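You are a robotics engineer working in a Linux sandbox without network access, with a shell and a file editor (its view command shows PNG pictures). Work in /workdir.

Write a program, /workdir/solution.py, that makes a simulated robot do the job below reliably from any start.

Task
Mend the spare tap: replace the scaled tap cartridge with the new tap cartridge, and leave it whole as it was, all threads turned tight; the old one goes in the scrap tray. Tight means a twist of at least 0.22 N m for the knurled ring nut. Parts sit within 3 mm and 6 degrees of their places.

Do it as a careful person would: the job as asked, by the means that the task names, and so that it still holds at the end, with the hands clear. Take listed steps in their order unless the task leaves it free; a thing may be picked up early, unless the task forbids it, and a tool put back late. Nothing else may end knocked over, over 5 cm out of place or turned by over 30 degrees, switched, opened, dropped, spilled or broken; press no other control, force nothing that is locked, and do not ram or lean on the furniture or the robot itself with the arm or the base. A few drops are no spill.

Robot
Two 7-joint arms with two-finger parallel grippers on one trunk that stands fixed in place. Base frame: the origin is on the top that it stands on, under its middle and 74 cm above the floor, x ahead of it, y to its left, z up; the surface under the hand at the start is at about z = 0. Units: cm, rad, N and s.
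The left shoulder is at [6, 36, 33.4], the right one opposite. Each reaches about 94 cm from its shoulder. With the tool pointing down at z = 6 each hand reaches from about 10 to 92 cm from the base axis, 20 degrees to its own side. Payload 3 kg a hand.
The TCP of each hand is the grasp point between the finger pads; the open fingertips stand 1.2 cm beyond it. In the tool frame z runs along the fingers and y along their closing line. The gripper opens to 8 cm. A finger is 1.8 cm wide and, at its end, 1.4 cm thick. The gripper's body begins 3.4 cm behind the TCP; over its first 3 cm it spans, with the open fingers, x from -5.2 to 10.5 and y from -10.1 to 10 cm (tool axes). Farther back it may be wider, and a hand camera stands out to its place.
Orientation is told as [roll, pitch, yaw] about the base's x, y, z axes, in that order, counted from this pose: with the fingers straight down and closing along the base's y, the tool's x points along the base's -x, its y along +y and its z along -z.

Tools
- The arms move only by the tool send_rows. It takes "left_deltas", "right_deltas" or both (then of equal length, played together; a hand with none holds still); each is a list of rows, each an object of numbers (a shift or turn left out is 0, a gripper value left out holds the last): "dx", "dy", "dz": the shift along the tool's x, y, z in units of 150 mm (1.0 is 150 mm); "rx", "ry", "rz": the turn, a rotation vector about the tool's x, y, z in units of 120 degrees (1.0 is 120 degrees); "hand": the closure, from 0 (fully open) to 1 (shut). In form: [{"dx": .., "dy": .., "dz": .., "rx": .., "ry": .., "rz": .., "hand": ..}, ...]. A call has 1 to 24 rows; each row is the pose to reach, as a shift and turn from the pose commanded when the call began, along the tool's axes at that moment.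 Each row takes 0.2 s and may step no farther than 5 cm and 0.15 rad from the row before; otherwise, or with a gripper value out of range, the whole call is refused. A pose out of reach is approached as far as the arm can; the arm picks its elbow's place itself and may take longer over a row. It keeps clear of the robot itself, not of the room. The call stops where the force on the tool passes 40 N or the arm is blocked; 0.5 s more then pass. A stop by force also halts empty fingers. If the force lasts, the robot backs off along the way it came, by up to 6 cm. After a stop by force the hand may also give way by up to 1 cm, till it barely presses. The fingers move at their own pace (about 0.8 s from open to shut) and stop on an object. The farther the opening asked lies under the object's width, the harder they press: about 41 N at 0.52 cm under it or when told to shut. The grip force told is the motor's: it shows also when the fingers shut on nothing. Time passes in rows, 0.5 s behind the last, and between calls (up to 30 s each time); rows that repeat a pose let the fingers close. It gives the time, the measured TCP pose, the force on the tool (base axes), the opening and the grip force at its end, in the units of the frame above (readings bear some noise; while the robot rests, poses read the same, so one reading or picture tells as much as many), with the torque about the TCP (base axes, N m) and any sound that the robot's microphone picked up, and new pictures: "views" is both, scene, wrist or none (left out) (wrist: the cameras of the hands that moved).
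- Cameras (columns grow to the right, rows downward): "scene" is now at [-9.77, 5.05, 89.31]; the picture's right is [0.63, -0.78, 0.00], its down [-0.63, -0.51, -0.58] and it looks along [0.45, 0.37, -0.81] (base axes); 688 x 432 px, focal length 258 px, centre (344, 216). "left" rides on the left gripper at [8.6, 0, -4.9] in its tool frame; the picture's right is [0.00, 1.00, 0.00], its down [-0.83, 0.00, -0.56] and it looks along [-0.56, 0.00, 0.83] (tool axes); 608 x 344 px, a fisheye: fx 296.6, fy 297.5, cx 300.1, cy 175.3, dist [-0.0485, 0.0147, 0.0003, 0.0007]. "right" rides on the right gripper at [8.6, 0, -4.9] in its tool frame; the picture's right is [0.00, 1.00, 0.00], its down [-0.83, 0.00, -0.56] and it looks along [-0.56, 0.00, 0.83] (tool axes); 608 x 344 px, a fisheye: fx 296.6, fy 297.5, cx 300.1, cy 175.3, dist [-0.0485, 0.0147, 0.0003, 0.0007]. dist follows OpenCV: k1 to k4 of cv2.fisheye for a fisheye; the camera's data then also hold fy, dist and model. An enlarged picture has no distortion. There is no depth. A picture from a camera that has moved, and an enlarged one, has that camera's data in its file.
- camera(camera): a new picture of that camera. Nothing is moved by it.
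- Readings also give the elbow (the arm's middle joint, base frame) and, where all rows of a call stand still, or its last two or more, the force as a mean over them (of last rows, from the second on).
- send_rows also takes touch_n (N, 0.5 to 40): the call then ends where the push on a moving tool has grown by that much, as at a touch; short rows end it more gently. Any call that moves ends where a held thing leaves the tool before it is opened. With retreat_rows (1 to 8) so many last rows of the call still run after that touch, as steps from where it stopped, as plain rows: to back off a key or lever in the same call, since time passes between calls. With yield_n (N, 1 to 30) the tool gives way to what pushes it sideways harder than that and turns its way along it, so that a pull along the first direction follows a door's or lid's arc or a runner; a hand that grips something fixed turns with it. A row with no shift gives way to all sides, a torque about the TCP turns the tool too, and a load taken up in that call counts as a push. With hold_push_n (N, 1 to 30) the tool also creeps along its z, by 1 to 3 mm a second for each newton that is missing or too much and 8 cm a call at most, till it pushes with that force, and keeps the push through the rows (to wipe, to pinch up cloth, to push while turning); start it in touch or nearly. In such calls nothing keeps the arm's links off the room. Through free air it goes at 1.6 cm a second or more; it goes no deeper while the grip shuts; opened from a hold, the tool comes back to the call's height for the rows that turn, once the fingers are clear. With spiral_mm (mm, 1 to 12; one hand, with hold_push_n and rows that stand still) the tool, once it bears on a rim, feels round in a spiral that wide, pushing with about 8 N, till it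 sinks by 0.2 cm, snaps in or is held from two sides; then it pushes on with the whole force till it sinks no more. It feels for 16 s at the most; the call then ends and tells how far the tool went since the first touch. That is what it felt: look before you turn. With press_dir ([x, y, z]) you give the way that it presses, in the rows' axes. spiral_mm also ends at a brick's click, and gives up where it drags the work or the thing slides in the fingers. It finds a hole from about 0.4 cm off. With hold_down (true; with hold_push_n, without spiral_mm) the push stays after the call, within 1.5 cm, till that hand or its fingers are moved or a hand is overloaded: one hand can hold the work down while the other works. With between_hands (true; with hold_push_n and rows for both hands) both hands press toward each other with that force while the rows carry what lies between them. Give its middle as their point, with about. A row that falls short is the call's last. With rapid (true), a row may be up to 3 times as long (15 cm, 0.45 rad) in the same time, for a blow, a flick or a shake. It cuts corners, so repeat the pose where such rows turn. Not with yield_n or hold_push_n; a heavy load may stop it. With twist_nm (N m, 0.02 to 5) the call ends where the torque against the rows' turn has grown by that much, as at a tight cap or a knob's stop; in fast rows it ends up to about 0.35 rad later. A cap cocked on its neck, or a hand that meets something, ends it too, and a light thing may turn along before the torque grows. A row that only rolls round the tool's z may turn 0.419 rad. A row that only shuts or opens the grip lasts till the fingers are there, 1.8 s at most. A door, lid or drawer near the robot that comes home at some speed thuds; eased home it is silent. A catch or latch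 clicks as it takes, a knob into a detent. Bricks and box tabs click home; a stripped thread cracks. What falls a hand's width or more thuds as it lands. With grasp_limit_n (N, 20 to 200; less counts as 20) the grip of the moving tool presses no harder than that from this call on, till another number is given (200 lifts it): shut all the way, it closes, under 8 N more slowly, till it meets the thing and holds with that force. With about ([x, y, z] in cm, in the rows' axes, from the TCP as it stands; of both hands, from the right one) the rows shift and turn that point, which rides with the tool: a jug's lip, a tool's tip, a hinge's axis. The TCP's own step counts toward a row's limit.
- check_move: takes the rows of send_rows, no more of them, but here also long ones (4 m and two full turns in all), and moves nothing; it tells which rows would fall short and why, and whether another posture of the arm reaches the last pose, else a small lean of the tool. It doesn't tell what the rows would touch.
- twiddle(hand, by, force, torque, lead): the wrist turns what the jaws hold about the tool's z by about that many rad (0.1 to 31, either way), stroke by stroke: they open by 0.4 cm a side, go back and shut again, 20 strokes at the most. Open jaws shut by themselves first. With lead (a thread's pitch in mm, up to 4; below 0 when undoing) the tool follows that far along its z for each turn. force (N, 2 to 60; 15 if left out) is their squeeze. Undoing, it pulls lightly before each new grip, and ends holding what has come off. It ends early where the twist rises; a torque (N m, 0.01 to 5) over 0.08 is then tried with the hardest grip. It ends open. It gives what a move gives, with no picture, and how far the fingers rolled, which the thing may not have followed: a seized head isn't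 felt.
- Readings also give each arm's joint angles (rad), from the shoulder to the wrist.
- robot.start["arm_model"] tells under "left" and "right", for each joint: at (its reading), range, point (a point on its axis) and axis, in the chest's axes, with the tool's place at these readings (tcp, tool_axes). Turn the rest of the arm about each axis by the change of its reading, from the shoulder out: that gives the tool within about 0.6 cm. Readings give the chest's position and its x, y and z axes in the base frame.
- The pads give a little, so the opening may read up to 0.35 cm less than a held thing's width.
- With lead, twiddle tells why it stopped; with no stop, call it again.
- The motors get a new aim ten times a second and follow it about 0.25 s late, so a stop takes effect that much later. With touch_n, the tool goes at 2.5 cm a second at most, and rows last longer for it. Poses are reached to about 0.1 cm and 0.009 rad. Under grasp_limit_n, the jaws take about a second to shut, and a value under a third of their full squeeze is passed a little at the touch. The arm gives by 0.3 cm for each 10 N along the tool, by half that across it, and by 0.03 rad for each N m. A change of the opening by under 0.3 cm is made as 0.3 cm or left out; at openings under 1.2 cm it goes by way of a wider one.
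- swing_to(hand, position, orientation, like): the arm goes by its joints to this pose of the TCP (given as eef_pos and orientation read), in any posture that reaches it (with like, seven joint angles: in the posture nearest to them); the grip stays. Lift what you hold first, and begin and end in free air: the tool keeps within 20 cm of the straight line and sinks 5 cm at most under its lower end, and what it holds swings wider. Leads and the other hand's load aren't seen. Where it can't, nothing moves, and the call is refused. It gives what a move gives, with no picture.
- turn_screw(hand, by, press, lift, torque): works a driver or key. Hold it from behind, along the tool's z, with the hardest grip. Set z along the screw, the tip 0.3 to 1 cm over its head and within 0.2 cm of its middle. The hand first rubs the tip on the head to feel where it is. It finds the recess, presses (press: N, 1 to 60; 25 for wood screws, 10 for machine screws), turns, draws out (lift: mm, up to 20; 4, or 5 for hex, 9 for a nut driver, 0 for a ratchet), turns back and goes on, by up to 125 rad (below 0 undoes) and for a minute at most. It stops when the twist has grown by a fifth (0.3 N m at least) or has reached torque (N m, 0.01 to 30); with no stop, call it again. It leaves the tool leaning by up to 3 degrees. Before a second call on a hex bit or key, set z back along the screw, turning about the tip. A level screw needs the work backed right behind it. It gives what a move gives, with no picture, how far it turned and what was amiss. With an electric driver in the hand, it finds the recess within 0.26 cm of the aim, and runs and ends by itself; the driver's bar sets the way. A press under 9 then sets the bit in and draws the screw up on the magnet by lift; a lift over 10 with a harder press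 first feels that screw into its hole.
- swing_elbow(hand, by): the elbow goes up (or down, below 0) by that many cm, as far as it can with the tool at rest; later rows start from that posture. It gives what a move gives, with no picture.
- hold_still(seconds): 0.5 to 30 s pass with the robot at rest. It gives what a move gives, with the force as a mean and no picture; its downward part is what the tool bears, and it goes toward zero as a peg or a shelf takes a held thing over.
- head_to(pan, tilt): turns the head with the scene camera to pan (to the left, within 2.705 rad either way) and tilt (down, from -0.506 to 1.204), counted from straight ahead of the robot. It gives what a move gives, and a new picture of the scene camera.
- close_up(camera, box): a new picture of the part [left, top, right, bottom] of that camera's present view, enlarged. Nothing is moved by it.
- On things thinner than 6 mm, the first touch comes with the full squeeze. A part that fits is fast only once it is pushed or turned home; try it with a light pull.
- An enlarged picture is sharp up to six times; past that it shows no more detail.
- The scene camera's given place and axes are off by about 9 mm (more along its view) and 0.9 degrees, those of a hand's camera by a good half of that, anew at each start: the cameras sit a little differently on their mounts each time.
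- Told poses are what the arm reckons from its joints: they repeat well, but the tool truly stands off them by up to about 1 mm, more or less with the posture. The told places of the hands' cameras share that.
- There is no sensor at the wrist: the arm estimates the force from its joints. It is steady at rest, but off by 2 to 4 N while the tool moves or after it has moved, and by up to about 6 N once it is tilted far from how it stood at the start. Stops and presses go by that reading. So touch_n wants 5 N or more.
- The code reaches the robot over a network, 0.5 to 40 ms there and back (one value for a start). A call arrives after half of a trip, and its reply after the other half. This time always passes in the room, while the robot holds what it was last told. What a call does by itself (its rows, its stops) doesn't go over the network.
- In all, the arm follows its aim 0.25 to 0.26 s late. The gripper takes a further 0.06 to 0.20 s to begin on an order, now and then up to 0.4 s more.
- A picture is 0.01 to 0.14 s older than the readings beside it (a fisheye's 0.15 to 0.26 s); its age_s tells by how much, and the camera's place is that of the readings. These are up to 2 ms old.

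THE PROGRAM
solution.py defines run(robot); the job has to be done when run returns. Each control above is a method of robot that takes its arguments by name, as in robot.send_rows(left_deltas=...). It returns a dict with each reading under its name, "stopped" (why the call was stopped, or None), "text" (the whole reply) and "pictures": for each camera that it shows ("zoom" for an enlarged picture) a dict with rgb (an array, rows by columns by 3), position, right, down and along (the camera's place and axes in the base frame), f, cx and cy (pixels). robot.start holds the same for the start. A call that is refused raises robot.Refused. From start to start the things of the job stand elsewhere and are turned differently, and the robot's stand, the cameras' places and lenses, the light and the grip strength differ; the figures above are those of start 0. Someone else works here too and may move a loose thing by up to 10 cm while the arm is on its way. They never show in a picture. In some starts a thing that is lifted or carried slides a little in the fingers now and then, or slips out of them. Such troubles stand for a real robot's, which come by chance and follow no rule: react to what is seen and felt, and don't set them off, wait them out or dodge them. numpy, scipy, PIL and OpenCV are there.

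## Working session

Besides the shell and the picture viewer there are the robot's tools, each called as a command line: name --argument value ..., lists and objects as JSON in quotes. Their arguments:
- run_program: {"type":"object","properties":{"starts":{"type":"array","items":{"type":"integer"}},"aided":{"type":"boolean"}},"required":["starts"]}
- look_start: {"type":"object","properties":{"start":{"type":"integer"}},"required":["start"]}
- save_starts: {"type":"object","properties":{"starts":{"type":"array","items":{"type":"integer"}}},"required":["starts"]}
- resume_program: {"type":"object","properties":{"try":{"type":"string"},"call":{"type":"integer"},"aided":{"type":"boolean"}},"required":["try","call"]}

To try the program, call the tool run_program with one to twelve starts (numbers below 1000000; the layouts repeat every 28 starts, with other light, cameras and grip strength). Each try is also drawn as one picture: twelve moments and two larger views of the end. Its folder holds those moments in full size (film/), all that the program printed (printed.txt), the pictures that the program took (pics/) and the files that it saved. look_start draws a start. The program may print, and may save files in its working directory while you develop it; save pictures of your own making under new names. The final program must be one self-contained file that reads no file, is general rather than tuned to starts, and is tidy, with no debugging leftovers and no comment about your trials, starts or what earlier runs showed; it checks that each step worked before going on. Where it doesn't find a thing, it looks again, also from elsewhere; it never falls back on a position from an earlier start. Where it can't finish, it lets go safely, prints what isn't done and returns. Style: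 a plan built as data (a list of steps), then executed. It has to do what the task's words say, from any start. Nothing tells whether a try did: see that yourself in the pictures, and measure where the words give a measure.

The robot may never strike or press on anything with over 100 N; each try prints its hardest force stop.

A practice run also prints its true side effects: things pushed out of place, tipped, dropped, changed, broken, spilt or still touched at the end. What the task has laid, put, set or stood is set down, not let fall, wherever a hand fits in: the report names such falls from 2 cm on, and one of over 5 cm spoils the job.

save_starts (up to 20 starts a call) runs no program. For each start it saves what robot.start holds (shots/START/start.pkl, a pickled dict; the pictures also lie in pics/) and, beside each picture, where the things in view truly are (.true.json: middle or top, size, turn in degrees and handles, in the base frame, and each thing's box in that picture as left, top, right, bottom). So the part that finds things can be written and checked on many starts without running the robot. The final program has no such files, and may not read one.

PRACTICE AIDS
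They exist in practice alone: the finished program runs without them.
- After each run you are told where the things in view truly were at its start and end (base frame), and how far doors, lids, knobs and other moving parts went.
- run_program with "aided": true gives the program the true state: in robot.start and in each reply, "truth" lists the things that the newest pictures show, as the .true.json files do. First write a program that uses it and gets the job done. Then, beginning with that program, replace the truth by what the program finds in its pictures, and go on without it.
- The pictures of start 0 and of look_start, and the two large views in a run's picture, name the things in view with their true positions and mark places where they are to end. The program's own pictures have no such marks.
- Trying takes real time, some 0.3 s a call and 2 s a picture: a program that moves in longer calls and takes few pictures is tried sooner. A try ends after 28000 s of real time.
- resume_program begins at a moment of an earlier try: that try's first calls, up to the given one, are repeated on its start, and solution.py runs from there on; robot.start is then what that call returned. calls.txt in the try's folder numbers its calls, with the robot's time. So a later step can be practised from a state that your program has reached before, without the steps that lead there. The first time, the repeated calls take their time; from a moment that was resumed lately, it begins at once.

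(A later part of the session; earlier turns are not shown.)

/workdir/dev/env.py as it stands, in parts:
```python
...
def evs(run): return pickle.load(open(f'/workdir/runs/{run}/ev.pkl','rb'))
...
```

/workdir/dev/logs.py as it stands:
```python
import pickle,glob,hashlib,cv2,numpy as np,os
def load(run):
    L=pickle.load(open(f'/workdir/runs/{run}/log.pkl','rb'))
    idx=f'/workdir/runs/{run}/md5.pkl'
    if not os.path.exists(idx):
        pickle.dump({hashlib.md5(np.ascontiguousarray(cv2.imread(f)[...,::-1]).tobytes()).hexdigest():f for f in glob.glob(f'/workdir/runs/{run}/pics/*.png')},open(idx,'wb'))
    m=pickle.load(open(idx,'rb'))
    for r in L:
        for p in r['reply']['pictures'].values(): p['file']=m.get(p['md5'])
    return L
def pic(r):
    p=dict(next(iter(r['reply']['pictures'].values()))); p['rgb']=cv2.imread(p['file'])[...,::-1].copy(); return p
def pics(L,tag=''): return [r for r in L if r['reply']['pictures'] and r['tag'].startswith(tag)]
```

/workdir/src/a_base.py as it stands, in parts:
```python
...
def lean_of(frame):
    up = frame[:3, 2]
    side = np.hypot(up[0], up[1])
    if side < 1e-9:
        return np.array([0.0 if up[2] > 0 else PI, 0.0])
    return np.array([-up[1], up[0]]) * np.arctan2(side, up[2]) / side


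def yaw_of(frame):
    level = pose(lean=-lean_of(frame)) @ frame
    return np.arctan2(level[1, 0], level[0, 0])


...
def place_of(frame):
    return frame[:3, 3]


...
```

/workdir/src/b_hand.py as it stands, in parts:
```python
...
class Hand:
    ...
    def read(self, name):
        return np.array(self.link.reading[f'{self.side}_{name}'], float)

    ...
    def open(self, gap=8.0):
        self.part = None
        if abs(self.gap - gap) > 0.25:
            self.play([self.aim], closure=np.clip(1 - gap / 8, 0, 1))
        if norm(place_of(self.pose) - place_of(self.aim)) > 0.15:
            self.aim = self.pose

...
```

run_program --starts '[1,5,6,7,8,11,13,15]' --aided true

```text
start 1: the program ran to its end; ended at 406 s after 331 calls; force stops 0; side effects: none; picture: runs/025_start1/film.png
truly, at the start (base frame, cm): new tap cartridge middle [24.5, 35.3, 4.2], turned -129.0 degrees; tap handle middle [35.5, 28.9, 15.0], turned -90.0 degrees; dome cover middle [35.5, 25.5, 12.3], turned -90.0 degrees; scrap tray top [23.6, 15.0, 0.4], turned -15.0 degrees; pump unit middle [52.5, -9.5, 7.6], turned -90.0 degrees; leaflet middle [53.8, 30.1, 13.3], turned -103.0 degrees; turned pump stand middle [52.5, -9.5, 5.0], turned -90.0 degrees; filter housing middle [39.1, 69.0, 6.9], turned -90.0 degrees; filter housing middle [30.3, 69.0, 6.9], turned -90.0 degrees; soap flask middle [43.5, -11.5, 5.6], turned -90.0 degrees; filter housing middle [21.5, 69.0, 6.9], turned -90.0 degrees
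truly, at the end (base frame, cm): new tap cartridge middle [35.3, 25.5, 10.8], turned -90.0 degrees; tap handle middle [35.4, 28.9, 15.0], turned -89.0 degrees; dome cover middle [35.5, 25.5, 12.3], turned -157.0 degrees; scaled tap cartridge middle [23.4, 15.1, 4.6], turned -74.0 degrees; scrap tray top [23.6, 15.0, 0.4], turned -15.0 degrees; pump unit middle [52.5, -9.5, 7.6], turned -90.0 degrees; rail bow middle [52.4, -31.0, 7.5], turned -90.0 degrees; soap flask middle [43.5, -11.5, 5.6], turned -90.0 degrees; turned pump stand middle [52.5, -9.5, 5.0], turned -90.0 degrees; filter housing middle [30.3, 69.0, 6.9], turned -90.0 degrees; filter housing middle [21.5, 69.0, 6.9], turned -90.0 degrees; filter housing middle [39.1, 69.0, 6.9], turned -90.0 degrees; leaflet middle [67.9, -29.5, 13.3], turned -90.0 degrees; pump collar middle [35.0, -13.0, 1.0], turned -90.0 degrees
The tap is mended.
real 598

start 5: the program ran to its end; ended at 472 s after 357 calls; force stops 0; side effects: none; picture: runs/025_start5/film.png
truly, at the start (base frame, cm): new tap cartridge middle [32.5, 51.4, 4.2], turned -68.0 degrees; tap handle middle [35.5, 38.9, 15.0], turned -90.0 degrees; dome cover middle [35.5, 35.5, 12.3], turned -90.0 degrees; scrap tray top [18.7, 25.0, 0.4], turned 14.0 degrees; pump unit middle [52.5, 0.5, 7.6], turned -90.0 degrees; turned pump stand middle [52.5, 0.5, 5.0], turned -90.0 degrees; soap flask middle [43.5, -1.5, 5.6], turned -90.0 degrees; rail bow middle [52.4, -21.0, 7.5], turned -90.0 degrees; leaflet middle [67.9, -19.5, 13.3], turned -90.0 degrees; pump collar middle [35.0, -3.0, 1.0], turned -90.0 degrees; long drilled block middle [52.5, -21.0, 1.7], turned -90.0 degrees; leaflet middle [65.5, 32.3, 13.3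], turned -92.0 degrees; caddy base middle [40.6, -19.5, 2.7], turned -90.0 degrees; brush pot middle [28.5, 7.0, 2.4], turned -90.0 degrees
truly, at the end (base frame, cm): new tap cartridge middle [35.4, 35.5, 10.8], turned -90.0 degrees; tap handle middle [35.5, 38.9, 15.0], turned -90.0 degrees; dome cover middle [35.5, 35.5, 12.3], turned -88.0 degrees; scaled tap cartridge middle [20.2, 25.4, 4.6], turned -136.0 degrees; scrap tray top [18.7, 25.0, 0.4], turned 14.0 degrees; rail bow middle [52.4, -21.0, 7.5], turned -90.0 degrees; pump unit middle [52.5, 0.5, 7.6], turned -90.0 degrees; soap flask middle [43.5, -1.5, 5.6], turned -90.0 degrees; leaflet middle [67.9, -19.5, 13.3], turned -90.0 degrees; turned pump stand middle [52.5, 0.5, 5.0], turned -90.0 degrees; long drilled block middle [52.5, -21.0, 1.7], turned -90.0 degrees; caddy base middle [40.6, -19.5, 2.7], turned -90.0 degrees; filter housing middle [30.3, 79.0, 6.9], turned -90.0 degrees; pump collar middle [35.0, -3.0, 1.0], turned -90.0 degrees; filter housing middle [21.5, 79.0, 6.9], turned -90.0 degrees; filter housing middle [39.1, 79.0, 6.9], turned -90.0 degrees
The tap is mended.
real 671

start 6: the program ran to its end; ended at 296 s after 236 calls; force stops 0; side effects: none; picture: runs/025_start6/film.png
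truly, at the start (base frame, cm): new tap cartridge middle [30.6, 36.1, 4.2], turned -149.0 degrees; tap handle middle [35.5, 28.9, 15.0], turned -90.0 degrees; dome cover middle [35.5, 25.5, 12.3], turned -90.0 degrees; scrap tray top [19.9, 23.1, 0.4], turned -90.0 degrees; pump unit middle [52.5, -9.5, 7.6], turned -90.0 degrees; leaflet middle [56.6, 25.9, 13.3], turned -96.0 degrees; filter housing middle [39.1, 69.0, 6.9], turned -90.0 degrees; filter housing middle [30.3, 69.0, 6.9], turned -90.0 degrees; turned pump stand middle [52.5, -9.5, 5.0], turned -90.0 degrees; filter housing middle [21.5, 69.0, 6.9], turned -90.0 degrees; soap flask middle [43.5, -11.5, 5.6], turned -90.0 degrees
truly, at the end (base frame, cm): new tap cartridge middle [30.6, 36.1, 4.2], turned -149.0 degrees; tap handle middle [30.8, 10.7, 1.7], turned -1.0 degrees; knurled ring nut middle [17.9, 3.0, 1.2], turned 57.0 degrees; dome cover middle [17.6, 9.1, 1.1], turned -30.0 degrees; scaled tap cartridge middle [19.8, 23.0, 4.6], turned -121.0 degrees; scrap tray top [19.9, 23.1, 0.4], turned -90.0 degrees; pump unit middle [52.5, -9.5, 7.6], turned -90.0 degrees; rail bow middle [52.4, -31.0, 7.5], turned -90.0 degrees; soap flask middle [43.5, -11.5, 5.6], turned -90.0 degrees; turned pump stand middle [52.5, -9.5, 5.0], turned -90.0 degrees; filter housing middle [30.3, 69.0, 6.9], turned -90.0 degrees; leaflet middle [67.9, -29.5, 13.3], turned -90.0 degrees; filter housing middle [21.5, 69.0, 6.9], turned -90.0 degrees; filter housing middle [39.1, 69.0, 6.9], turned -90.0 degrees; pump collar middle [35.0, -13.0, 1.0], turned -90.0 degrees
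take the handle off: the right hand was held up: stopped in row 3 (right hand): the force on the tool changed by as much as was asked; the commanded pose now lies on the row's line, as far along as the tool got
take the handle off: the handle cannot be passed to the other hand
put the new cartridge in: no hand can get at the new cartridge
put the new cartridge in: no hand can get at the new cartridge
put the new cartridge in: no hand can get at the new cartridge
put the new cartridge in: no hand can get at the new cartridge
put the new cartridge in: no hand can get at the new cartridge
put the new cartridge in: no hand can get at the new cartridge
Stopped: it went wrong too often. Not done: put the new cartridge in; screw the ring nut on tight; press the dome cover on; put the handle on; take the hands away
real 421

start 7: the program ran to its end; ended at 446 s after 336 calls; force stops 0; side effects: none; picture: runs/025_start7/film.png
truly, at the start (base frame, cm): new tap cartridge middle [42.6, 39.9, 4.2], turned -25.0 degrees; tap handle middle [35.5, 28.9, 15.0], turned -90.0 degrees; dome cover middle [35.5, 25.5, 12.3], turned -90.0 degrees; scrap tray top [24.6, 13.8, 0.4], turned -16.0 degrees; pump unit middle [52.5, -9.5, 7.6], turned -90.0 degrees; leaflet middle [56.8, 17.4, 13.3], turned -89.0 degrees; turned pump stand middle [52.5, -9.5, 5.0], turned -90.0 degrees; filter housing middle [39.1, 69.0, 6.9], turned -90.0 degrees; soap flask middle [43.5, -11.5, 5.6], turned -90.0 degrees; filter housing middle [30.3, 69.0, 6.9], turned -90.0 degrees; filter housing middle [21.5, 69.0, 6.9], turned -90.0 degrees; leaflet middle [67.9, -29.5, 13.3], turned -90.0 degrees; rail bow middle [52.4, -31.0, 7.5], turned -90.0 degrees
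truly, at the end (base frame, cm): new tap cartridge middle [35.3, 25.5, 10.8], turned -90.0 degrees; tap handle middle [35.5, 28.9, 15.0], turned -91.0 degrees; dome cover middle [35.5, 25.5, 12.3], turned -72.0 degrees; scaled tap cartridge middle [24.5, 13.9, 4.6], turned -77.0 degrees; scrap tray top [24.6, 13.8, 0.4], turned -16.0 degrees; pump unit middle [52.5, -9.5, 7.6], turned -90.0 degrees; rail bow middle [52.4, -31.0, 7.5], turned -90.0 degrees; soap flask middle [43.5, -11.5, 5.6], turned -90.0 degrees; turned pump stand middle [52.5, -9.5, 5.0], turned -90.0 degrees; filter housing middle [30.3, 69.0, 6.9], turned -90.0 degrees; filter housing middle [21.5, 69.0, 6.9], turned -90.0 degrees; filter housing middle [39.1, 69.0, 6.9], turned -90.0 degrees; leaflet middle [67.9, -29.5, 13.3], turned -90.0 degrees; pump collar middle [35.0, -13.0, 1.0], turned -90.0 degrees; leaflet middle [56.8, 17.4, 13.3], turned -89.0 degrees
The tap is mended.
real 614

start 8: the program ran to its end; ended at 354 s after 244 calls; force stops 0; side effects: none; picture: runs/025_start8/film.png
truly, at the start (base frame, cm): new tap cartridge middle [23.8, 47.6, 4.2], turned -50.0 degrees; tap handle middle [35.5, 38.9, 15.0], turned -90.0 degrees; dome cover middle [35.5, 35.5, 12.3], turned -90.0 degrees; scrap tray top [32.7, 17.1, 0.4], turned 7.0 degrees; pump unit middle [52.5, 0.5, 7.6], turned -90.0 degrees; soap flask middle [43.5, -1.5, 5.6], turned -90.0 degrees; turned pump stand middle [52.5, 0.5, 5.0], turned -90.0 degrees; leaflet middle [56.8, 30.9, 13.3], turned -90.0 degrees; filter housing middle [39.1, 79.0, 6.9], turned -90.0 degrees; filter housing middle [30.3, 79.0, 6.9], turned -90.0 degrees; rail bow middle [52.4, -21.0, 7.5], turned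 -90.0 degrees; pump collar middle [35.0, -3.0, 1.0], turned -90.0 degrees; brush pot middle [28.5, 7.0, 2.4], turned -90.0 degrees; scrap tray middle [32.7, 17.1, 1.1], turned 7.0 degrees; filter housing middle [21.5, 79.0, 6.9], turned -90.0 degrees; pump head middle [27.0, -3.8, 1.1], turned -90.0 degrees
truly, at the end (base frame, cm): new tap cartridge middle [23.8, 47.6, 4.2], turned -50.0 degrees; tap handle middle [17.7, 22.0, 1.7], turned -91.0 degrees; knurled ring nut middle [14.5, 9.8, 1.2], turned 173.0 degrees; dome cover middle [25.1, 29.7, 1.1], turned -1.0 degrees; scaled tap cartridge middle [32.7, 17.3, 4.6], turned -81.0 degrees; scrap tray top [32.7, 17.1, 0.4], turned 7.0 degrees; rail bow middle [52.4, -21.0, 7.5], turned -90.0 degrees; pump unit middle [52.5, 0.5, 7.6], turned -90.0 degrees; soap flask middle [43.5, -1.5, 5.6], turned -90.0 degrees; leaflet middle [67.9, -19.5, 13.3], turned -90.0 degrees; turned pump stand middle [52.5, 0.5, 5.0], turned -90.0 degrees; long drilled block middle [52.5, -21.0, 1.7], turned -90.0 degrees; caddy base middle [40.6, -19.5, 2.7], turned -90.0 degrees; filter housing middle [30.3, 79.0, 6.9], turned -90.0 degrees; pump collar middle [35.0, -3.0, 1.0], turned -90.0 degrees; filter housing middle [21.5, 79.0, 6.9], turned -90.0 degrees
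put the new cartridge in: no hand can get at the new cartridge
put the new cartridge in: no hand can get at the new cartridge
put the new cartridge in: no hand can get at the new cartridge
put the new cartridge in: no hand can get at the new cartridge
put the new cartridge in: no hand can get at the new cartridge
put the new cartridge in: no hand can get at the new cartridge
Stopped: it went wrong too often. Not done: put the new cartridge in; screw the ring nut on tight; press the dome cover on; put the handle on; take the hands away
real 475

start 11: the program ran to its end; ended at 504 s after 402 calls; force stops 0; side effects: none; picture: runs/025_start11/film.png
truly, at the start (base frame, cm): new tap cartridge middle [22.9, 28.0, 4.2], turned -101.0 degrees; tap handle middle [35.5, 28.9, 15.0], turned -90.0 degrees; dome cover middle [35.5, 25.5, 12.3], turned -90.0 degrees; scrap tray top [30.8, 14.0, 0.4], turned -27.0 degrees; filter housing middle [39.1, 69.0, 6.9], turned -90.0 degrees; filter housing middle [30.3, 69.0, 6.9], turned -90.0 degrees; pump unit middle [52.5, -9.5, 7.6], turned -90.0 degrees; filter housing middle [21.5, 69.0, 6.9], turned -90.0 degrees; soap flask middle [43.5, -11.5, 5.6], turned -90.0 degrees; turned pump stand middle [52.5, -9.5, 5.0], turned -90.0 degrees; leaflet middle [58.8, 25.4, 13.3], turned -72.0 degrees
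truly, at the end (base frame, cm): new tap cartridge middle [35.4, 25.5, 10.8], turned -91.0 degrees; tap handle middle [15.1, 19.1, 1.7], turned -57.0 degrees; dome cover middle [35.5, 25.5, 12.3], turned -130.0 degrees; scaled tap cartridge middle [30.7, 13.7, 4.6], turned -58.0 degrees; scrap tray top [30.8, 14.0, 0.4], turned -27.0 degrees; pump unit middle [52.5, -9.5, 7.6], turned -90.0 degrees; rail bow middle [52.4, -31.0, 7.5], turned -90.0 degrees; soap flask middle [43.5, -11.5, 5.6], turned -90.0 degrees; turned pump stand middle [52.5, -9.5, 5.0], turned -90.0 degrees; filter housing middle [30.3, 69.0, 6.9], turned -90.0 degrees; filter housing middle [21.5, 69.0, 6.9], turned -90.0 degrees; leaflet middle [67.9, -29.5, 13.3], turned -90.0 degrees; filter housing middle [39.1, 69.0, 6.9], turned -90.0 degrees; pump collar middle [35.0, -13.0, 1.0], turned -90.0 degrees
screw the ring nut on tight: the ring nut has been moved
put the handle on: the handle has been moved
put the handle on: the handle has been moved
put the handle on: the handle has been moved
put the handle on: the handle has been moved
put the handle on: the handle has been moved
put the handle on: the handle has been moved
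Stopped: it went wrong too often. Not done: put the handle on; take the hands away
real 657

start 13: the program ran to its end; ended at 695 s after 468 calls; force stops 0; side effects: none; picture: runs/025_start13/film.png
truly, at the start (base frame, cm): new tap cartridge middle [40.1, 19.7, 4.2], turned 103.0 degrees; tap handle middle [30.5, 28.9, 15.0], turned -90.0 degrees; dome cover middle [30.5, 25.5, 12.3], turned -90.0 degrees; scrap tray top [12.8, 16.2, 0.4], turned -38.0 degrees; pump unit middle [47.5, -9.5, 7.6], turned -90.0 degrees; turned pump stand middle [47.5, -9.5, 5.0], turned -90.0 degrees; soap flask middle [38.5, -11.5, 5.6], turned -90.0 degrees; leaflet middle [59.6, 32.5, 13.3], turned -96.0 degrees; filter housing middle [34.1, 69.0, 6.9], turned -90.0 degrees; filter housing middle [25.3, 69.0, 6.9], turned -90.0 degrees; brush pot middle [23.5, -3.0, 2.4], turned -90.0 degrees; pump collar middle [30.0, -13.0, 1.0], turned -90.0 degrees
truly, at the end (base frame, cm): new tap cartridge middle [30.3, 25.5, 10.8], turned -89.0 degrees; tap handle middle [26.3, 1.2, 1.2], turned -68.0 degrees; knurled ring nut middle [30.5, 25.5, 11.5], turned -159.0 degrees; dome cover middle [30.5, 25.5, 12.3], turned 42.0 degrees; scaled tap cartridge middle [12.8, 16.1, 4.6], turned -100.0 degrees; scrap tray top [12.8, 16.2, 0.4], turned -38.0 degrees; pump unit middle [47.5, -9.5, 7.6], turned -90.0 degrees; rail bow middle [47.4, -31.0, 7.5], turned -90.0 degrees; turned pump stand middle [47.5, -9.5, 5.0], turned -90.0 degrees; soap flask middle [38.5, -11.5, 5.6], turned -90.0 degrees; leaflet middle [62.9, -29.5, 13.3], turned -90.0 degrees; filter housing middle [34.1, 69.0, 6.9], turned -90.0 degrees; filter housing middle [25.3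, 69.0, 6.9], turned -90.0 degrees; filter housing middle [16.5, 69.0, 6.9], turned -90.0 degrees
take the handle off: the handle does not sit in the fingers as it should
take the dome cover off: the dome cover does not sit in the fingers as it should
screw the ring nut on tight: the ring nut does not sit in the fingers as it should
put the handle on: the handle does not sit in the fingers as it should
put the handle on: the handle is not on its seat
put the handle on: the fingers missed the handle
put the handle on: the fingers missed the handle
put the handle on: the fingers missed the handle
put the handle on: the fingers missed the handle
Stopped: it went wrong too often. Not done: put the handle on; take the hands away
real 873

start 15: the program ran to its end; ended at 304 s after 236 calls; force stops 0; side effects: none; picture: runs/025_start15/film.png
truly, at the start (base frame, cm): new tap cartridge middle [40.2, 45.6, 4.2], turned -102.0 degrees; tap handle middle [35.5, 38.9, 15.0], turned -90.0 degrees; dome cover middle [35.5, 35.5, 12.3], turned -90.0 degrees; scrap tray top [27.1, 23.3, 0.4], turned -24.0 degrees; pump unit middle [52.5, 0.5, 7.6], turned -90.0 degrees; filter housing middle [39.1, 79.0, 6.9], turned -90.0 degrees; filter housing middle [30.3, 79.0, 6.9], turned -90.0 degrees; soap flask middle [43.5, -1.5, 5.6], turned -90.0 degrees; filter housing middle [21.5, 79.0, 6.9], turned -90.0 degrees; turned pump stand middle [52.5, 0.5, 5.0], turned -90.0 degrees; leaflet middle [60.8, 36.4, 13.3], turned -106.0 degrees; rail bow middle [52.4, -21.0, 7.5], turned -90.0 degrees; pump collar middle [35.0, -3.0, 1.0], turned -90.0 degrees; brush pot middle [28.5, 7.0, 2.4], turned -90.0 degrees
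truly, at the end (base frame, cm): new tap cartridge middle [38.5, 6.9, 4.2], turned -3.0 degrees; tap handle middle [13.6, 14.5, 1.7], turned -1.0 degrees; knurled ring nut middle [14.8, 6.8, 1.2], turned 176.0 degrees; dome cover middle [36.9, 19.0, 1.1], turned -90.0 degrees; scaled tap cartridge middle [27.0, 23.2, 4.6], turned -85.0 degrees; scrap tray top [27.1, 23.3, 0.4], turned -24.0 degrees; scrap tray middle [27.1, 23.3, 1.1], turned -24.0 degrees; brush pot middle [28.5, 7.0, 2.4], turned -90.0 degrees; leaflet middle [60.8, 36.4, 13.3], turned -106.0 degrees; rail bow middle [52.4, -21.0, 7.5], turned -90.0 degrees; pump unit middle [52.5, 0.5, 7.6], turned -90.0 degrees; soap flask middle [43.5, -1.5, 5.6], turned -90.0 degrees; turned pump stand middle [52.5, 0.5, 5.0], turned -90.0 degrees; pump collar middle [35.0, -3.0, 1.0], turned -90.0 degrees; pump head middle [27.0, -3.8, 1.1], turned -90.0 degrees; leaflet middle [67.9, -19.5, 13.3], turned -90.0 degrees
put the new cartridge in: the new cartridge did not come to stand
put the new cartridge in: the left hand was held up: out of reach
put the new cartridge in: the left hand was held up: out of reach
put the new cartridge in: the left hand was held up: out of reach
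put the new cartridge in: the left hand was held up: out of reach
put the new cartridge in: the left hand was held up: out of reach
Stopped: it went wrong too often. Not done: put the new cartridge in; screw the ring nut on tight; press the dome cover on; put the handle on; take the hands away
real 432
```

```bash
cd /workdir && cat dev/env.py dev/ev.py dev/err.py dev/show.py dev/chart.py dev/tr.py
```

```text
import sys, pickle, numpy as np, cv2
sys.path.insert(0,'/workdir/dev')
from logs import *; from mont import mont
_src=''.join(open(f'/workdir/src/{f}.py').read() for f in 'a_base c_view d_room e_parts b_hand f_find g_job'.split())
exec(compile(_src,'solution','exec'))
np.set_printoptions(precision=2,suppress=True,linewidth=200)
PARTS={p.name:p for p in (HANDLE,DOME,NUT,NEW,OLD)}
def evs(run): return pickle.load(open(f'/workdir/runs/{run}/ev.pkl','rb'))
def view_of(r,state=None,load=True):
    st=(state or r['state'])['hands'][r['args']['camera']]; own=r['state']['hands'][r['args']['camera']] if r['state'] else st
    sc=[(finger_shape(own['gap']),own['pose'])]
    if own['part'] and load: sc.append((PARTS[own['part']].shape,own['pose']@own['load']))
    return View(pic(r),st['mount'],sc,st['cast'])
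def room_of(st):
    class H: shoulder=None
    hs=[H(),H()]; hs[0].shoulder=np.array([6,-36.]); hs[1].shoulder=np.array([6,36.])
    room=Room(hs); room.tap=st['tap']; room.tray=st['tray']; room.loose={PARTS[n]:f for n,f in st['loose'].items()}; room.mounted=[PARTS[n] for n in st['mounted']]
    return room
def draw(view,items,crop=None,gain=None,up=1):
    gain=gain or max(1,min(3,110/max(view.rgb.mean(),1)))
    im=np.clip(view.rgb[...,::-1]*float(gain),0,255).astype(np.uint8).copy()
    if up>1: im=cv2.resize(im,None,fx=up,fy=up,interpolation=cv2.INTER_CUBIC)
    allp=[]
    for (shape,frame),col in zip(items,[(0,255,0),(255,0,255),(0,255,255),(255,255,0)]*5):
        px=(view.project(carry(frame,shape.outline(view,frame)[0]))+0.5)*up-0.5; allp.append(px)
        for u,v in px: cv2.circle(im,(int(round(u*16)),int(round(v*16))),14,col,-1,cv2.LINE_AA,4)
    if crop and allp and len(np.concatenate(allp)):
        px=np.concatenate(allp); c=(px.min(0)+px.max(0))/2; h=(px.max(0)-px.min(0)).max()/2*1.15+10
        im=cv2.getRectSubPix(im,(int(2*h),int(2*h)),tuple(map(float,c))); im=cv2.resize(im,(crop,crop),interpolation=cv2.INTER_AREA)
    return cv2.rotate(im,cv2.ROTATE_180)
def sheet(path,ims,S=320,labels=None):
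    out=[]
    for i,im in enumerate(ims):
        k=S/max(im.shape[:2]); im=cv2.resize(im,None,fx=k,fy=k,interpolation=cv2.INTER_AREA); c=np.zeros((S,S,3),np.uint8); c[:im.shape[0],:im.shape[1]]=im[:S,:S]
        if labels: cv2.putText(c,labels[i],(3,13),0,0.42,(0,255,255),1)
        out.append(c)
    W=max(1,min(len(out),1300//S))
    while len(out)%W: out.append(out[0]*0)
    cv2.imwrite(path,np.vstack([np.hstack(out[i:i+W]) for i in range(0,len(out),W)]))
import sys, pickle, numpy as np
np.set_printoptions(precision=2, suppress=True, linewidth=200)
run = sys.argv[1]; depth = int(sys.argv[2]) if len(sys.argv) > 2 else 2
ev = pickle.load(open(f'/workdir/runs/{run}/ev.pkl', 'rb'))
for e in sorted(ev, key=lambda e: (e['n0'], e['path'].count('/'))):
    if e['path'].count('/') < depth:
        print('  ' * e['path'].count('/') + e['name'], f"{e['n0']+1}-{e['n']} t={e['clock']:.0f} cpu={e['cpu']:.1f}", (max(e['fits']) if e['fits'] else ''), e['err'] or '')
import sys, pickle, numpy as np
np.set_printoptions(precision=2, suppress=True, linewidth=200)
def line(r,w=130):
    rp=r['reply']; ar=r['args']; side='left' if 'left_deltas' in ar or ar.get('camera')=='left' else 'right'
    extra=[l for l in rp['text'].split('\n') if not l.startswith(('left_','right_','chest','head','clock')) and 'joints allow' not in l and 'it has an f' not in l]
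    opts=' '.join(f'{k[:5]}={v}' for k,v in ar.items() if 'deltas' not in k and k not in('box','camera','seconds'))
    rows=ar.get(side+'_deltas')
    s=f"{r['n']} {r['tag'].split('/')[-1].split(':')[0][:11]} {r['name'][:5]} {side[0]}{len(rows) if rows else ''} {opts}"
    if r['name']=='send_rows': s+=f" {rp[side+'_eef_pos']} {np.round(rp[side+'_orientation'],2).tolist()} F{rp[side+'_contact_force']} g{rp[side+'_finger_gap']} q7 {rp[side+'_joint angles'][6]:.2f}".replace(', ',',')
    return s+' '+' | '.join(extra).replace('the commanded pose is now the measured one','').replace('the force on the tool changed by as much as was asked','touch').replace('the commanded pose now lies on the row\'s line, as far along as the tool','')[:w]
if __name__=='__main__':
    run=sys.argv[1]; L=pickle.load(open(f'/workdir/runs/{run}/log.pkl','rb')); ev=pickle.load(open(f'/workdir/runs/{run}/ev.pkl','rb'))
    if len(sys.argv)>3:
        for r in L[int(sys.argv[2])-1:int(sys.argv[3])]:
            if r['name']!='hold_still': print(line(r,int(sys.argv[4]) if len(sys.argv)>4 else 130))
    else:
        seen=set(); k=int(sys.argv[2]) if len(sys.argv)>2 else 3
        for e in ev:
            if e['err'] and e['n'] not in seen and len(seen)<3:
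                seen.add(e['n']); print('==',run,e['path'],e['err'][:70])
                for r in L[max(e['n']-k,0):e['n']]:
                    if r['name']!='hold_still': print(line(r,330))
import sys; sys.path.insert(0,'/workdir/dev')
from logs import *
# show.py out size RUN:n,n ...
ims=[]; S=int(sys.argv[2])
for a in sys.argv[3:]:
    run,ns=a.split(':'); L=load(run)
    for n in ns.split(','):
        r=L[int(n)-1]; im=pic(r)['rgb'][...,::-1]
        im=cv2.rotate(im,cv2.ROTATE_180); k=S/max(im.shape[:2]); im=cv2.resize(im,None,fx=k,fy=k,interpolation=cv2.INTER_AREA)
        g=min(3,110/max(im.mean(),1)); im=np.clip(im*max(g,1),0,255).astype(np.uint8)
        c=np.zeros((S,S,3),np.uint8); c[:im.shape[0],:im.shape[1]]=im; cv2.putText(c,f'{run} {n} x{max(g,1):.1f}',(4,14),0,0.45,(0,255,255),1); ims.append(c)
W=max(1,min(len(ims),1300//S))
while len(ims)%W: ims.append(ims[0]*0)
cv2.imwrite(sys.argv[1],np.vstack([np.hstack(ims[i:i+W]) for i in range(0,len(ims),W)]))
import sys, pickle, numpy as np, cv2
sys.path.insert(0,'/workdir/dev')
from logs import *; from mont import mont
exec(open('/workdir/solution.py').read().split('# ======== development hooks')[0])
ims=[]
for run in sys.argv[2:]:
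    R=pickle.load(open(f'/workdir/runs/{run}/room.pkl','rb')); ev=pickle.load(open(f'/workdir/runs/{run}/ev.pkl','rb'))
    st=[e for e in ev if e['name']=='survey'][-1]['state']
    S=8
    def px(p): return (int((62-p[1])*S), int((72-p[0])*S))
    im=np.full((80*S,80*S,3),60,np.uint8)
    plan=Plan(place_of(st['tap']),36,0.5)
    for p,b in zip(plan.points.reshape(-1,3),R['bare'].ravel()):
        u,v=px(p); c=int(min(b,5)*30+80) if b>0 else 0
        cv2.rectangle(im,(u-2,v-2),(u+2,v+2),(c,c,c),-1)
    if R['pts'] is not None:
        P=R['pts'][np.argsort(R['pts'][:,2])]
        col=cv2.applyColorMap(np.uint8(np.clip(P[:,2]*10,0,255))[:,None],cv2.COLORMAP_JET)[:,0]
        for p,c in zip(P,col): cv2.circle(im,px(p),2,tuple(map(int,c)),-1)
    cv2.circle(im,px(place_of(st['tap'])),int(2.4*S),(255,0,255),2)
    cv2.polylines(im,[np.array([px(p) for p in carry(st['tray'],[(6.75,5,0),(-6.75,5,0),(-6.75,-5,0),(6.75,-5,0)])])],True,(0,0,255),2)
    seen=set()
    for e in ev:
        for n,f in (e['state'] or {}).get('loose',{}).items():
            k=(n,round(f[0,3]/3),round(f[1,3]/3))
            if k in seen: continue
            seen.add(k); cv2.circle(im,px(place_of(f)),int(2*S),(0,255,0),2); cv2.putText(im,n[:4],px(place_of(f)),0,0.5,(0,255,255),1)
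    for x in range(0,71,10): cv2.putText(im,str(x),(2,px((x,0))[1]),0,0.4,(255,255,0),1)
    for y in range(-10,61,10): cv2.putText(im,str(y),(px((0,y))[0],80*S-4),0,0.4,(255,255,0),1)
    cv2.putText(im,run,(40,20),0,0.6,(0,255,255),2)
    ims.append(im)
while len(ims)%2: ims.append(ims[0]*0)
cv2.imwrite(sys.argv[1],np.vstack([np.hstack(ims[i:i+2]) for i in range(0,len(ims),2)]))
import sys, pickle, numpy as np
# tr.py RUN name [from to]: prints the truth of a thing whenever it changes
run,name=sys.argv[1:3]; L=pickle.load(open(f'/workdir/runs/{run}/log.pkl','rb')); a,b=(int(sys.argv[3]),int(sys.argv[4])) if len(sys.argv)>4 else (0,9999)
last=None
for r in L:
    if not a<=r['n']<=b: continue
    T=r['reply'].get('truth') or []
    if isinstance(T,dict): T=sum(T.values(),[])
    for t in T:
        if name in t['name']:
            v={k:x for k,x in t.items() if k not in('box','name','size','handles','camera')}
            if v!=last: print(r['n'],r['tag'].split('/')[-1][:14],v); last=v
            break
```

```bash
cd /workdir && python3 dev/err.py 025_start6 4 | cut -c1-260 | head -60
```

```text
== 025_start6 take_off:handle/set_aside:right:right/set_down:right Setback("the right hand was held up: stopped in row 3 (right hand): th
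65 travel send_ r22  [31.1,12.11,4.41] [-0.0,0.0,-2.62] F[1.3,0.0,-1.7] g4.17 q7 -2.46 
67 sight_load close r  
68 set_down send_ r3 touch=8 [31.15,12.1,1.96] [0.0,0.2,-2.62] F[1.1,-0.2,-0.2] g4.17 q7 -2.23 stopped in row 3 (right hand): touch;  got
== 025_start6 take_off:handle/set_aside:right:right/hand_over:right/choose_meeting:right:left Misheld('the handle cannot be passed to the other hand')
71 come_free send_ r7 touch=25 [30.15,11.47,7.83] [0.0,0.2,-2.62] F[-0.3,-1.0,-1.4] g4.17 q7 -2.24 
73 sight_load close r  
== 025_start6 mount:new cartridge/hold:right:new cartridge Setback('no hand can get at the new cartridge')
199 calibrate_o close l  
200 choose_gras check l7  left hand would fall short: row 4, 5, 6, 7 (row 4: joint 2, 4 at its end (1 is at the shoulder); short by 2.8 cm and 0.349 rad; another posture of the arm reaches the last pose)
201 choose_gras check l7  left hand would fall short: row 3, 4, 5, 6, 7 (row 3: joint 4 at its end (1 is at the shoulder); short by 2.6 cm and 0.279 rad; another posture of the arm reaches the last pose)
```

```bash
cd /workdir && python3 dev/err.py 025_start6 55 80 100 | cut -c1-230; python3 dev/tr.py 025_start6 handle 40 90; python3 - <<'E'
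exec(open('dev/env.py').read())
for e in evs('025_start6'):
    if e['name'].startswith('sight_load') and e['n']<100:
        h=e['state']['hands']['right']; print(e['n'],e['fits'],place_of(h['load']),lean_of(h['load']),yaw_of(h['load']))
E
```

```text
55 pick send_ r1  [35.46,25.43,23.0] [0.0,0.0,1.57] F[0.4,-0.7,-0.7] g5.8 q7 -0.48 
56 pick send_ r7 touch=9 [35.43,25.43,16.04] [0.0,0.0,1.57] F[0.6,0.1,0.6] g5.8 q7 -0.50 
57 pick send_ r1  [35.47,25.45,16.0] [-0.0,-0.0,1.57] F[1.2,0.0,1.2] g5.8 q7 -0.50 
58 pick send_ r4 touch=9 [35.49,25.47,14.93] [0.0,-0.0,1.57] F[-0.7,-0.2,0.0] g5.8 q7 -0.50 
59 pick send_ r1 grasp=200 [35.49,25.47,14.94] [0.0,-0.0,1.57] F[-0.7,-0.3,0.1] g4.17 q7 -0.50 
60 lift_off send_ r5 touch=32 [35.47,25.47,15.75] [-0.0,-0.0,1.57] F[-0.4,0.9,-1.7] g4.17 q7 -0.49 
61 lift_off send_ r2 touch=20 [35.48,25.43,17.38] [-0.0,-0.0,1.57] F[0.0,0.2,-2.3] g4.17 q7 -0.49 
63 sight_load close r  
64 choose_spot check r7  every row is in reach
65 travel send_ r22  [31.1,12.11,4.41] [-0.0,0.0,-2.62] F[1.3,0.0,-1.7] g4.17 q7 -2.46 
67 sight_load close r  
68 set_down send_ r3 touch=8 [31.15,12.1,1.96] [0.0,0.2,-2.62] F[1.1,-0.2,-0.2] g4.17 q7 -2.23 stopped in row 3 (right hand): touch;  got
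71 come_free send_ r7 touch=25 [30.15,11.47,7.83] [0.0,0.2,-2.62] F[-0.3,-1.0,-1.4] g4.17 q7 -2.24 
73 sight_load close r  
76 come_free send_ r7 touch=25 [29.09,10.88,13.69] [0.0,0.2,-2.62] F[0.9,-0.2,-2.1] g4.17 q7 -2.27 
77 choose_spot check r3  every row is in reach
78 travel send_ r5  [33.98,10.51,6.35] [-0.0,0.01,3.14] F[0.1,0.2,-1.3] g4.17 q7 -2.12 
79 let_go send_ r24 touch=6 [33.98,10.57,1.67] [-0.0,0.0,3.14] F[-0.1,-0.6,-1.6] g4.17 q7 -2.11 
80 let_go send_ r3 touch=6 [33.97,10.61,1.59] [-0.0,0.0,3.14] F[0.1,0.1,-0.1] g4.17 q7 -2.11 stopped in row 2 (right hand): touch;  got
40 overview {'centre': [35.5, 28.9, 15.0], 'yaw': -90.0, 'tilt': 3, 'foot_top_z': [13.0, 17.0]}
60 lift_off:right {'centre': [35.5, 28.9, 15.8], 'yaw': -90.0, 'tilt': 3, 'foot_top_z': [13.8, 17.8]}
61 lift_off:right {'centre': [35.5, 28.8, 17.5], 'yaw': -90.0, 'tilt': 3, 'foot_top_z': [15.5, 19.5]}
62 sight_load:rig {'centre': [35.5, 28.8, 17.4], 'yaw': -90.0, 'tilt': 3, 'foot_top_z': [15.4, 19.4]}
65 travel:right {'centre': [28.2, 10.4, 4.4], 'yaw': 30.0, 'tilt': 4, 'foot_top_z': [2.4, 6.5]}
68 set_down:right {'centre': [28.3, 10.5, 1.3], 'yaw': 30.0, 'tilt': 15, 'foot_top_z': [-1.7, 4.4]}
69 come_free {'centre': [28.3, 10.4, 1.3], 'yaw': 30.0, 'tilt': 15, 'foot_top_z': [-1.7, 4.4]}
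71 come_free {'centre': [27.3, 9.8, 7.2], 'yaw': 30.0, 'tilt': 15, 'foot_top_z': [4.2, 10.2]}
72 sight_load:rig {'centre': [27.3, 9.8, 7.2], 'yaw': 30.0, 'tilt': 15, 'foot_top_z': [4.1, 10.2]}
76 come_free {'centre': [26.2, 9.2, 13.1], 'yaw': 30.0, 'tilt': 15, 'foot_top_z': [10.0, 16.1]}
78 travel:right {'centre': [30.6, 10.6, 6.4], 'yaw': 0.0, 'tilt': 4, 'foot_top_z': [4.3, 8.4]}
79 let_go:right {'centre': [30.6, 10.6, 1.7], 'yaw': 0.0, 'tilt': 4, 'foot_top_z': [-0.4, 3.7]}
80 let_go:right {'centre': [30.6, 10.6, 1.6], 'yaw': 0.0, 'tilt': 4, 'foot_top_z': [-0.4, 3.7]}
81 let_go:right {'centre': [30.8, 10.7, 1.7], 'yaw': -1.0, 'tilt': 0, 'foot_top_z': [0.0, 3.4]}
63 [0.26, 0.13, 0.15, 0.08, 0.09, 0.2, 0.09, 0.09, 0.04, 0.1, 0.19, 0.16, 0.07, 0.09, 0.07, 0.06, 0.09, 0.11, 0.08, 0.1, 0.1, 0.06, 0.09, 0.07, 0.09, 0.07, 0.06] [ 0.05  0.04 -1.49] [ 0. -0.] 0.00034508374390817507
67 [0.23, 0.25, 0.22, 0.08, 0.11, 0.14, 0.08, 0.07, 0.08, 0.12, 0.18, 0.13, 0.04, 0.13, 0.06, 0.05, 0.1, 0.15, 0.09, 0.07, 0.14, 0.07, 0.07, 0.04, 0.1, 0.09, 0.08] [ 0.42  0.05 -1.37] [ 0.  -0.2] 0.0006211955170391605
73 [0.31] [ 0.43  0.05 -1.38] [ 0.  -0.2] 0.00041381269634772514
```

```bash
cd /workdir && python3 - <<'E'
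exec(open('dev/env.py').read())
for run in ['025_start13','025_start11','025_start15','025_start1']:
  print(run)
  for e in evs(run):
    if e['name'].startswith('sight_load'):
        s=e['name'].split(':')[1]; h=e['state']['hands'][s]; print(' ',e['n'],h['part'],e['fits'],place_of(h['load']),lean_of(h['load']),round(yaw_of(h['load']),2), 'ERR' if e['err'] else '')
E
```

```text
025_start13
  60 handle [0.11, 0.09, 0.14, 0.08, 0.11, 0.12, 0.07, 0.07, 0.1, 0.07, 0.11, 0.09, 0.07, 0.11, 0.07, 0.06, 0.09, 0.07, 0.12, 0.06, 0.06, 0.16, 0.12, 0.12, 0.12, 0.07, 0.08] [-0.  -0.  -1.6] [0. 0.] -0.0 ERR
  94 dome cover [0.49] [-0.   -0.1  -1.72] [-0. -0.] 2.09 
  98 dome cover [0.07, 0.09, 0.05, 0.05, 0.08, 0.08, 0.07, 0.05, 0.08, 0.09, 0.1, 0.05, 0.06, 0.07, 0.06, 0.07, 0.07, 0.06, 0.08, 0.07, 0.06, 0.07, 0.05, 0.05, 0.07, 0.05, 0.04] [-0.   -0.1  -1.72] [-0. -0.] 2.09 ERR
  156 ring nut [0.46] [-0.08  0.07 -2.35] [0. 0.] 1.54 
  161 ring nut [0.13, 0.19, 0.1, 0.09, 0.06, 0.43] [ 0.6   0.17 -2.35] [-0.  0.] 1.54 
  181 scaled cartridge [0.34] [-0.02 -0.01 -7.78] [-0.    0.01] -0.0 
  187 scaled cartridge [0.43] [ 0.04  0.06 -7.89] [-0.   -0.01] -0.0 
  212 new cartridge [0.5] [ 0.05 -0.08 -7.59] [ 0.   -0.02] -3.14 
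  216 new cartridge [0.16, 0.06, 0.21, 0.18, 0.27, 0.07, 0.08, 0.2, 0.09, 0.2, 0.08, 0.14, 0.45] [-0.71  0.01 -8.36] [-0.   -0.02] 3.14 
  237 ring nut [0.35] [ 0.01  0.11 -2.45] [0. 0.] 1.57 
  240 ring nut [0.12, 0.07, 0.08, 0.1, 0.1, 0.07, 0.13, 0.08, 0.12, 0.11, 0.05, 0.08, 0.08, 0.11, 0.08, 0.09, 0.12, 0.1, 0.06, 0.06, 0.07, 0.06, 0.09, 0.07, 0.06, 0.13, 0.07] [ 0.01  0.11 -2.45] [0. 0.] 1.57 ERR
  275 ring nut [0.16, 0.15, 0.14, 0.14, 0.13, 0.16, 0.14, 0.09, 0.12, 0.15, 0.14, 0.13, 0.08, 0.21, 0.11, 0.08, 0.22, 0.14, 0.08, 0.1, 0.07, 0.12, 0.11, 0.12, 0.1, 0.17, 0.1] [ 1.09 -0.02 -2.91] [ 0.  -0.2] 2.1 
  279 ring nut [0.14, 0.11, 0.17, 0.2, 0.17, 0.09, 0.19, 0.14, 0.16, 0.15, 0.1, 0.15, 0.14, 0.2, 0.18, 0.06, 0.1, 0.17, 0.11, 0.1, 0.07, 0.08, 0.14, 0.14, 0.08, 0.13, 0.14] [ 1.15 -0.01 -3.4 ] [ 0.   -0.22] 2.1 
  338 dome cover [0.38] [ 0.13  0.25 -1.73] [ 0.   -0.01] -2.09 
  341 dome cover [0.48] [ 0.11  0.25 -1.69] [ 0.   -0.01] -2.09 
  365 handle [0.15, 0.12, 0.08, 0.09, 0.07, 0.16, 0.12, 0.06, 0.07, 0.07, 0.11, 0.12, 0.04, 0.13, 0.04, 0.05, 0.14, 0.07, 0.03, 0.04, 0.04, 0.07, 0.1, 0.06, 0.1, 0.09, 0.07] [-0.06 -0.02 -1.6 ] [-0.    0.01] -0.3 ERR
  401 handle [0.15, 0.11, 0.16, 0.15, 0.13, 0.13, 0.11, 0.1, 0.11, 0.12, 0.1, 0.14, 0.15, 0.2, 0.1, 0.11, 0.14, 0.13, 0.16, 0.09, 0.09, 0.17, 0.17, 0.12, 0.1, 0.11, 0.06] [ 0.65  0.13 -2.22] [0.   0.02] 0.01 
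  404 handle [0.14, 0.16, 0.11, 0.13, 0.11, 0.17, 0.12, 0.08, 0.11, 0.1, 0.12, 0.14, 0.12, 0.18, 0.08, 0.07, 0.14, 0.12, 0.13, 0.1, 0.08, 0.16, 0.17, 0.11, 0.11, 0.12, 0.1] [ 1.28  0.12 -2.82] [0.   0.02] 0.0 
025_start11
  61 handle [0.25, 0.12, 0.15, 0.07, 0.11, 0.19, 0.1, 0.05, 0.08, 0.14, 0.19, 0.17, 0.07, 0.3, 0.07, 0.09, 0.12, 0.2, 0.06, 0.09, 0.07, 0.1, 0.09, 0.07, 0.11, 0.07, 0.1] [ 0.52  0.   -1.9 ] [0.   0.01] -0.0 
  65 handle [0.29, 0.19, 0.17, 0.11, 0.09, 0.14, 0.1, 0.14, 0.12, 0.11, 0.11, 0.13, 0.05, 0.16, 0.09, 0.05, 0.15, 0.19, 0.07, 0.06, 0.1, 0.06, 0.07, 0.06, 0.09, 0.09, 0.08] [ 0.48 -0.02 -1.88] [0.   0.01] -0.0 
  84 dome cover [0.39] [ 0.1   0.01 -1.78] [-0. -0.] -0.52 
  88 dome cover [0.43] [ 0.18 -0.   -1.75] [-0.   -0.01] -0.52 
  128 ring nut [0.39] [-0.09 -0.01 -2.45] [ 0. -0.] 1.66 
  132 ring nut [0.42] [-0.1   0.   -2.51] [ 0. -0.] 1.66 
  152 scaled cartridge [0.36] [ 0.06 -0.02 -7.71] [-0.   -0.01] 3.13 
  157 scaled cartridge [0.38] [ 0.1  -0.02 -7.7 ] [ 0.   -0.01] 3.13 
  181 new cartridge [0.34] [ 0.16 -0.02 -5.59] [-0.   -0.01] -2.62 
  185 new cartridge [0.37] [ 0.15 -0.07 -5.56] [-0.   -0.01] -2.62 
  209 new cartridge [0.53] [ 0.19 -0.01 -7.64] [ 0.   -0.02] 0.01 
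  212 new cartridge [0.48] [ 0.06 -0.   -7.62] [ 0.   -0.02] 0.01 
  263 ring nut [0.41] [ 0.04  0.01 -2.46] [0.   0.01] -2.61 
  267 ring nut [0.35] [ 0.01 -0.02 -2.48] [0.   0.01] -2.61 
  318 dome cover [0.37] [ 0.09 -0.04 -1.74] [-0.  0.] -2.1 
  321 dome cover [0.41] [ 0.16  0.02 -1.71] [-0.  0.] -2.1 
025_start15
  61 handle [0.27, 0.22, 0.2, 0.11, 0.09, 0.32] [ 0.44 -0.   -1.7 ] [0. 0.] 0.0 
  65 handle [0.24, 0.29, 0.21, 0.14, 0.09, 0.28, 0.13, 0.12, 0.13, 0.12, 0.18, 0.22, 0.07, 0.2, 0.08, 0.08, 0.17, 0.2, 0.1, 0.08, 0.19, 0.11, 0.1, 0.1, 0.15, 0.11, 0.1] [ 0.76  0.   -1.63] [ 0.   -0.19] 0.0 
  83 dome cover [0.42] [ 0.11 -0.04 -1.77] [ 0. -0.] -1.05 
  87 dome cover [0.47] [ 0.1  -0.02 -1.76] [ 0. -0.] -1.05 
  131 ring nut [0.41] [-0.12  0.   -2.39] [0.   0.01] 1.76 
  136 ring nut [0.49] [-0.17 -0.01 -2.46] [0.   0.01] 1.76 
  156 scaled cartridge [0.41] [ 0.15 -0.04 -7.7 ] [-0.   -0.01] 0.0 
  161 scaled cartridge [0.42] [ 0.17 -0.03 -7.72] [-0.   -0.02] 0.0 
  191 new cartridge [0.52] [ 2.61  0.07 -4.9 ] [-0.01 -0.5 ] 2.61 
  196 new cartridge [0.33] [ 2.47  0.08 -5.21] [-0.01 -0.47] 2.61 
  204 new cartridge [0.35] [ 2.52  0.12 -5.41] [-0.01 -0.47] 2.61 
  208 new cartridge [0.3, 0.19, 0.14, 0.47] [ 2.87  0.06 -6.  ] [-0.01 -0.47] 2.6 
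025_start1
  62 handle [0.33] [ 0.16 -0.05 -1.59] [-0.  0.] -0.0 
  66 handle [0.39] [ 0.13 -0.01 -1.56] [-0.    0.01] -0.0 
  84 dome cover [0.46] [-0.03  0.03 -1.52] [ 0.   -0.01] -2.09 
  88 dome cover [0.46] [-0.06 -0.02 -1.5 ] [ 0.   -0.02] -2.09 
  132 ring nut [0.39] [-0.12  0.01 -2.35] [ 0.   -0.01] 1.81 
  136 ring nut [0.45] [-0.21  0.04 -2.39] [ 0. -0.] 1.81 
  156 scaled cartridge [0.39] [-0.03 -0.03 -7.58] [ 0.   -0.02] 3.14 
  161 scaled cartridge [0.45] [-0.04 -0.02 -7.61] [ 0.   -0.02] 3.13 
  186 new cartridge [0.58] [ 1.92 -0.06 -7.31] [-0.01 -0.26] 3.14 
  190 new cartridge [0.54] [ 1.87 -0.06 -7.28] [-0.   -0.26] 3.14 
  211 new cartridge [0.51] [ 0.06 -0.02 -7.49] [ 0.   -0.02] 3.14 
  214 new cartridge [0.47] [ 0.01 -0.04 -7.46] [-0.   -0.02] 3.14 
  237 ring nut [0.51] [-0.11 -0.03 -2.3 ] [-0.   -0.01] 1.57 
  241 ring nut [0.44] [-0.13  0.04 -2.28] [-0. -0.] 1.57 
  294 dome cover [0.45] [-0.01 -0.03 -1.65] [-0.   -0.01] -2.09 
  297 dome cover [0.44] [-0.02  0.02 -1.64] [-0.   -0.01] -2.09 
  319 handle [0.3] [ 0.13 -0.01 -1.76] [-0.   -0.01] 0.31 
  322 handle [0.35] [ 0.22 -0.04 -1.77] [-0.   -0.03] 0.3 
```

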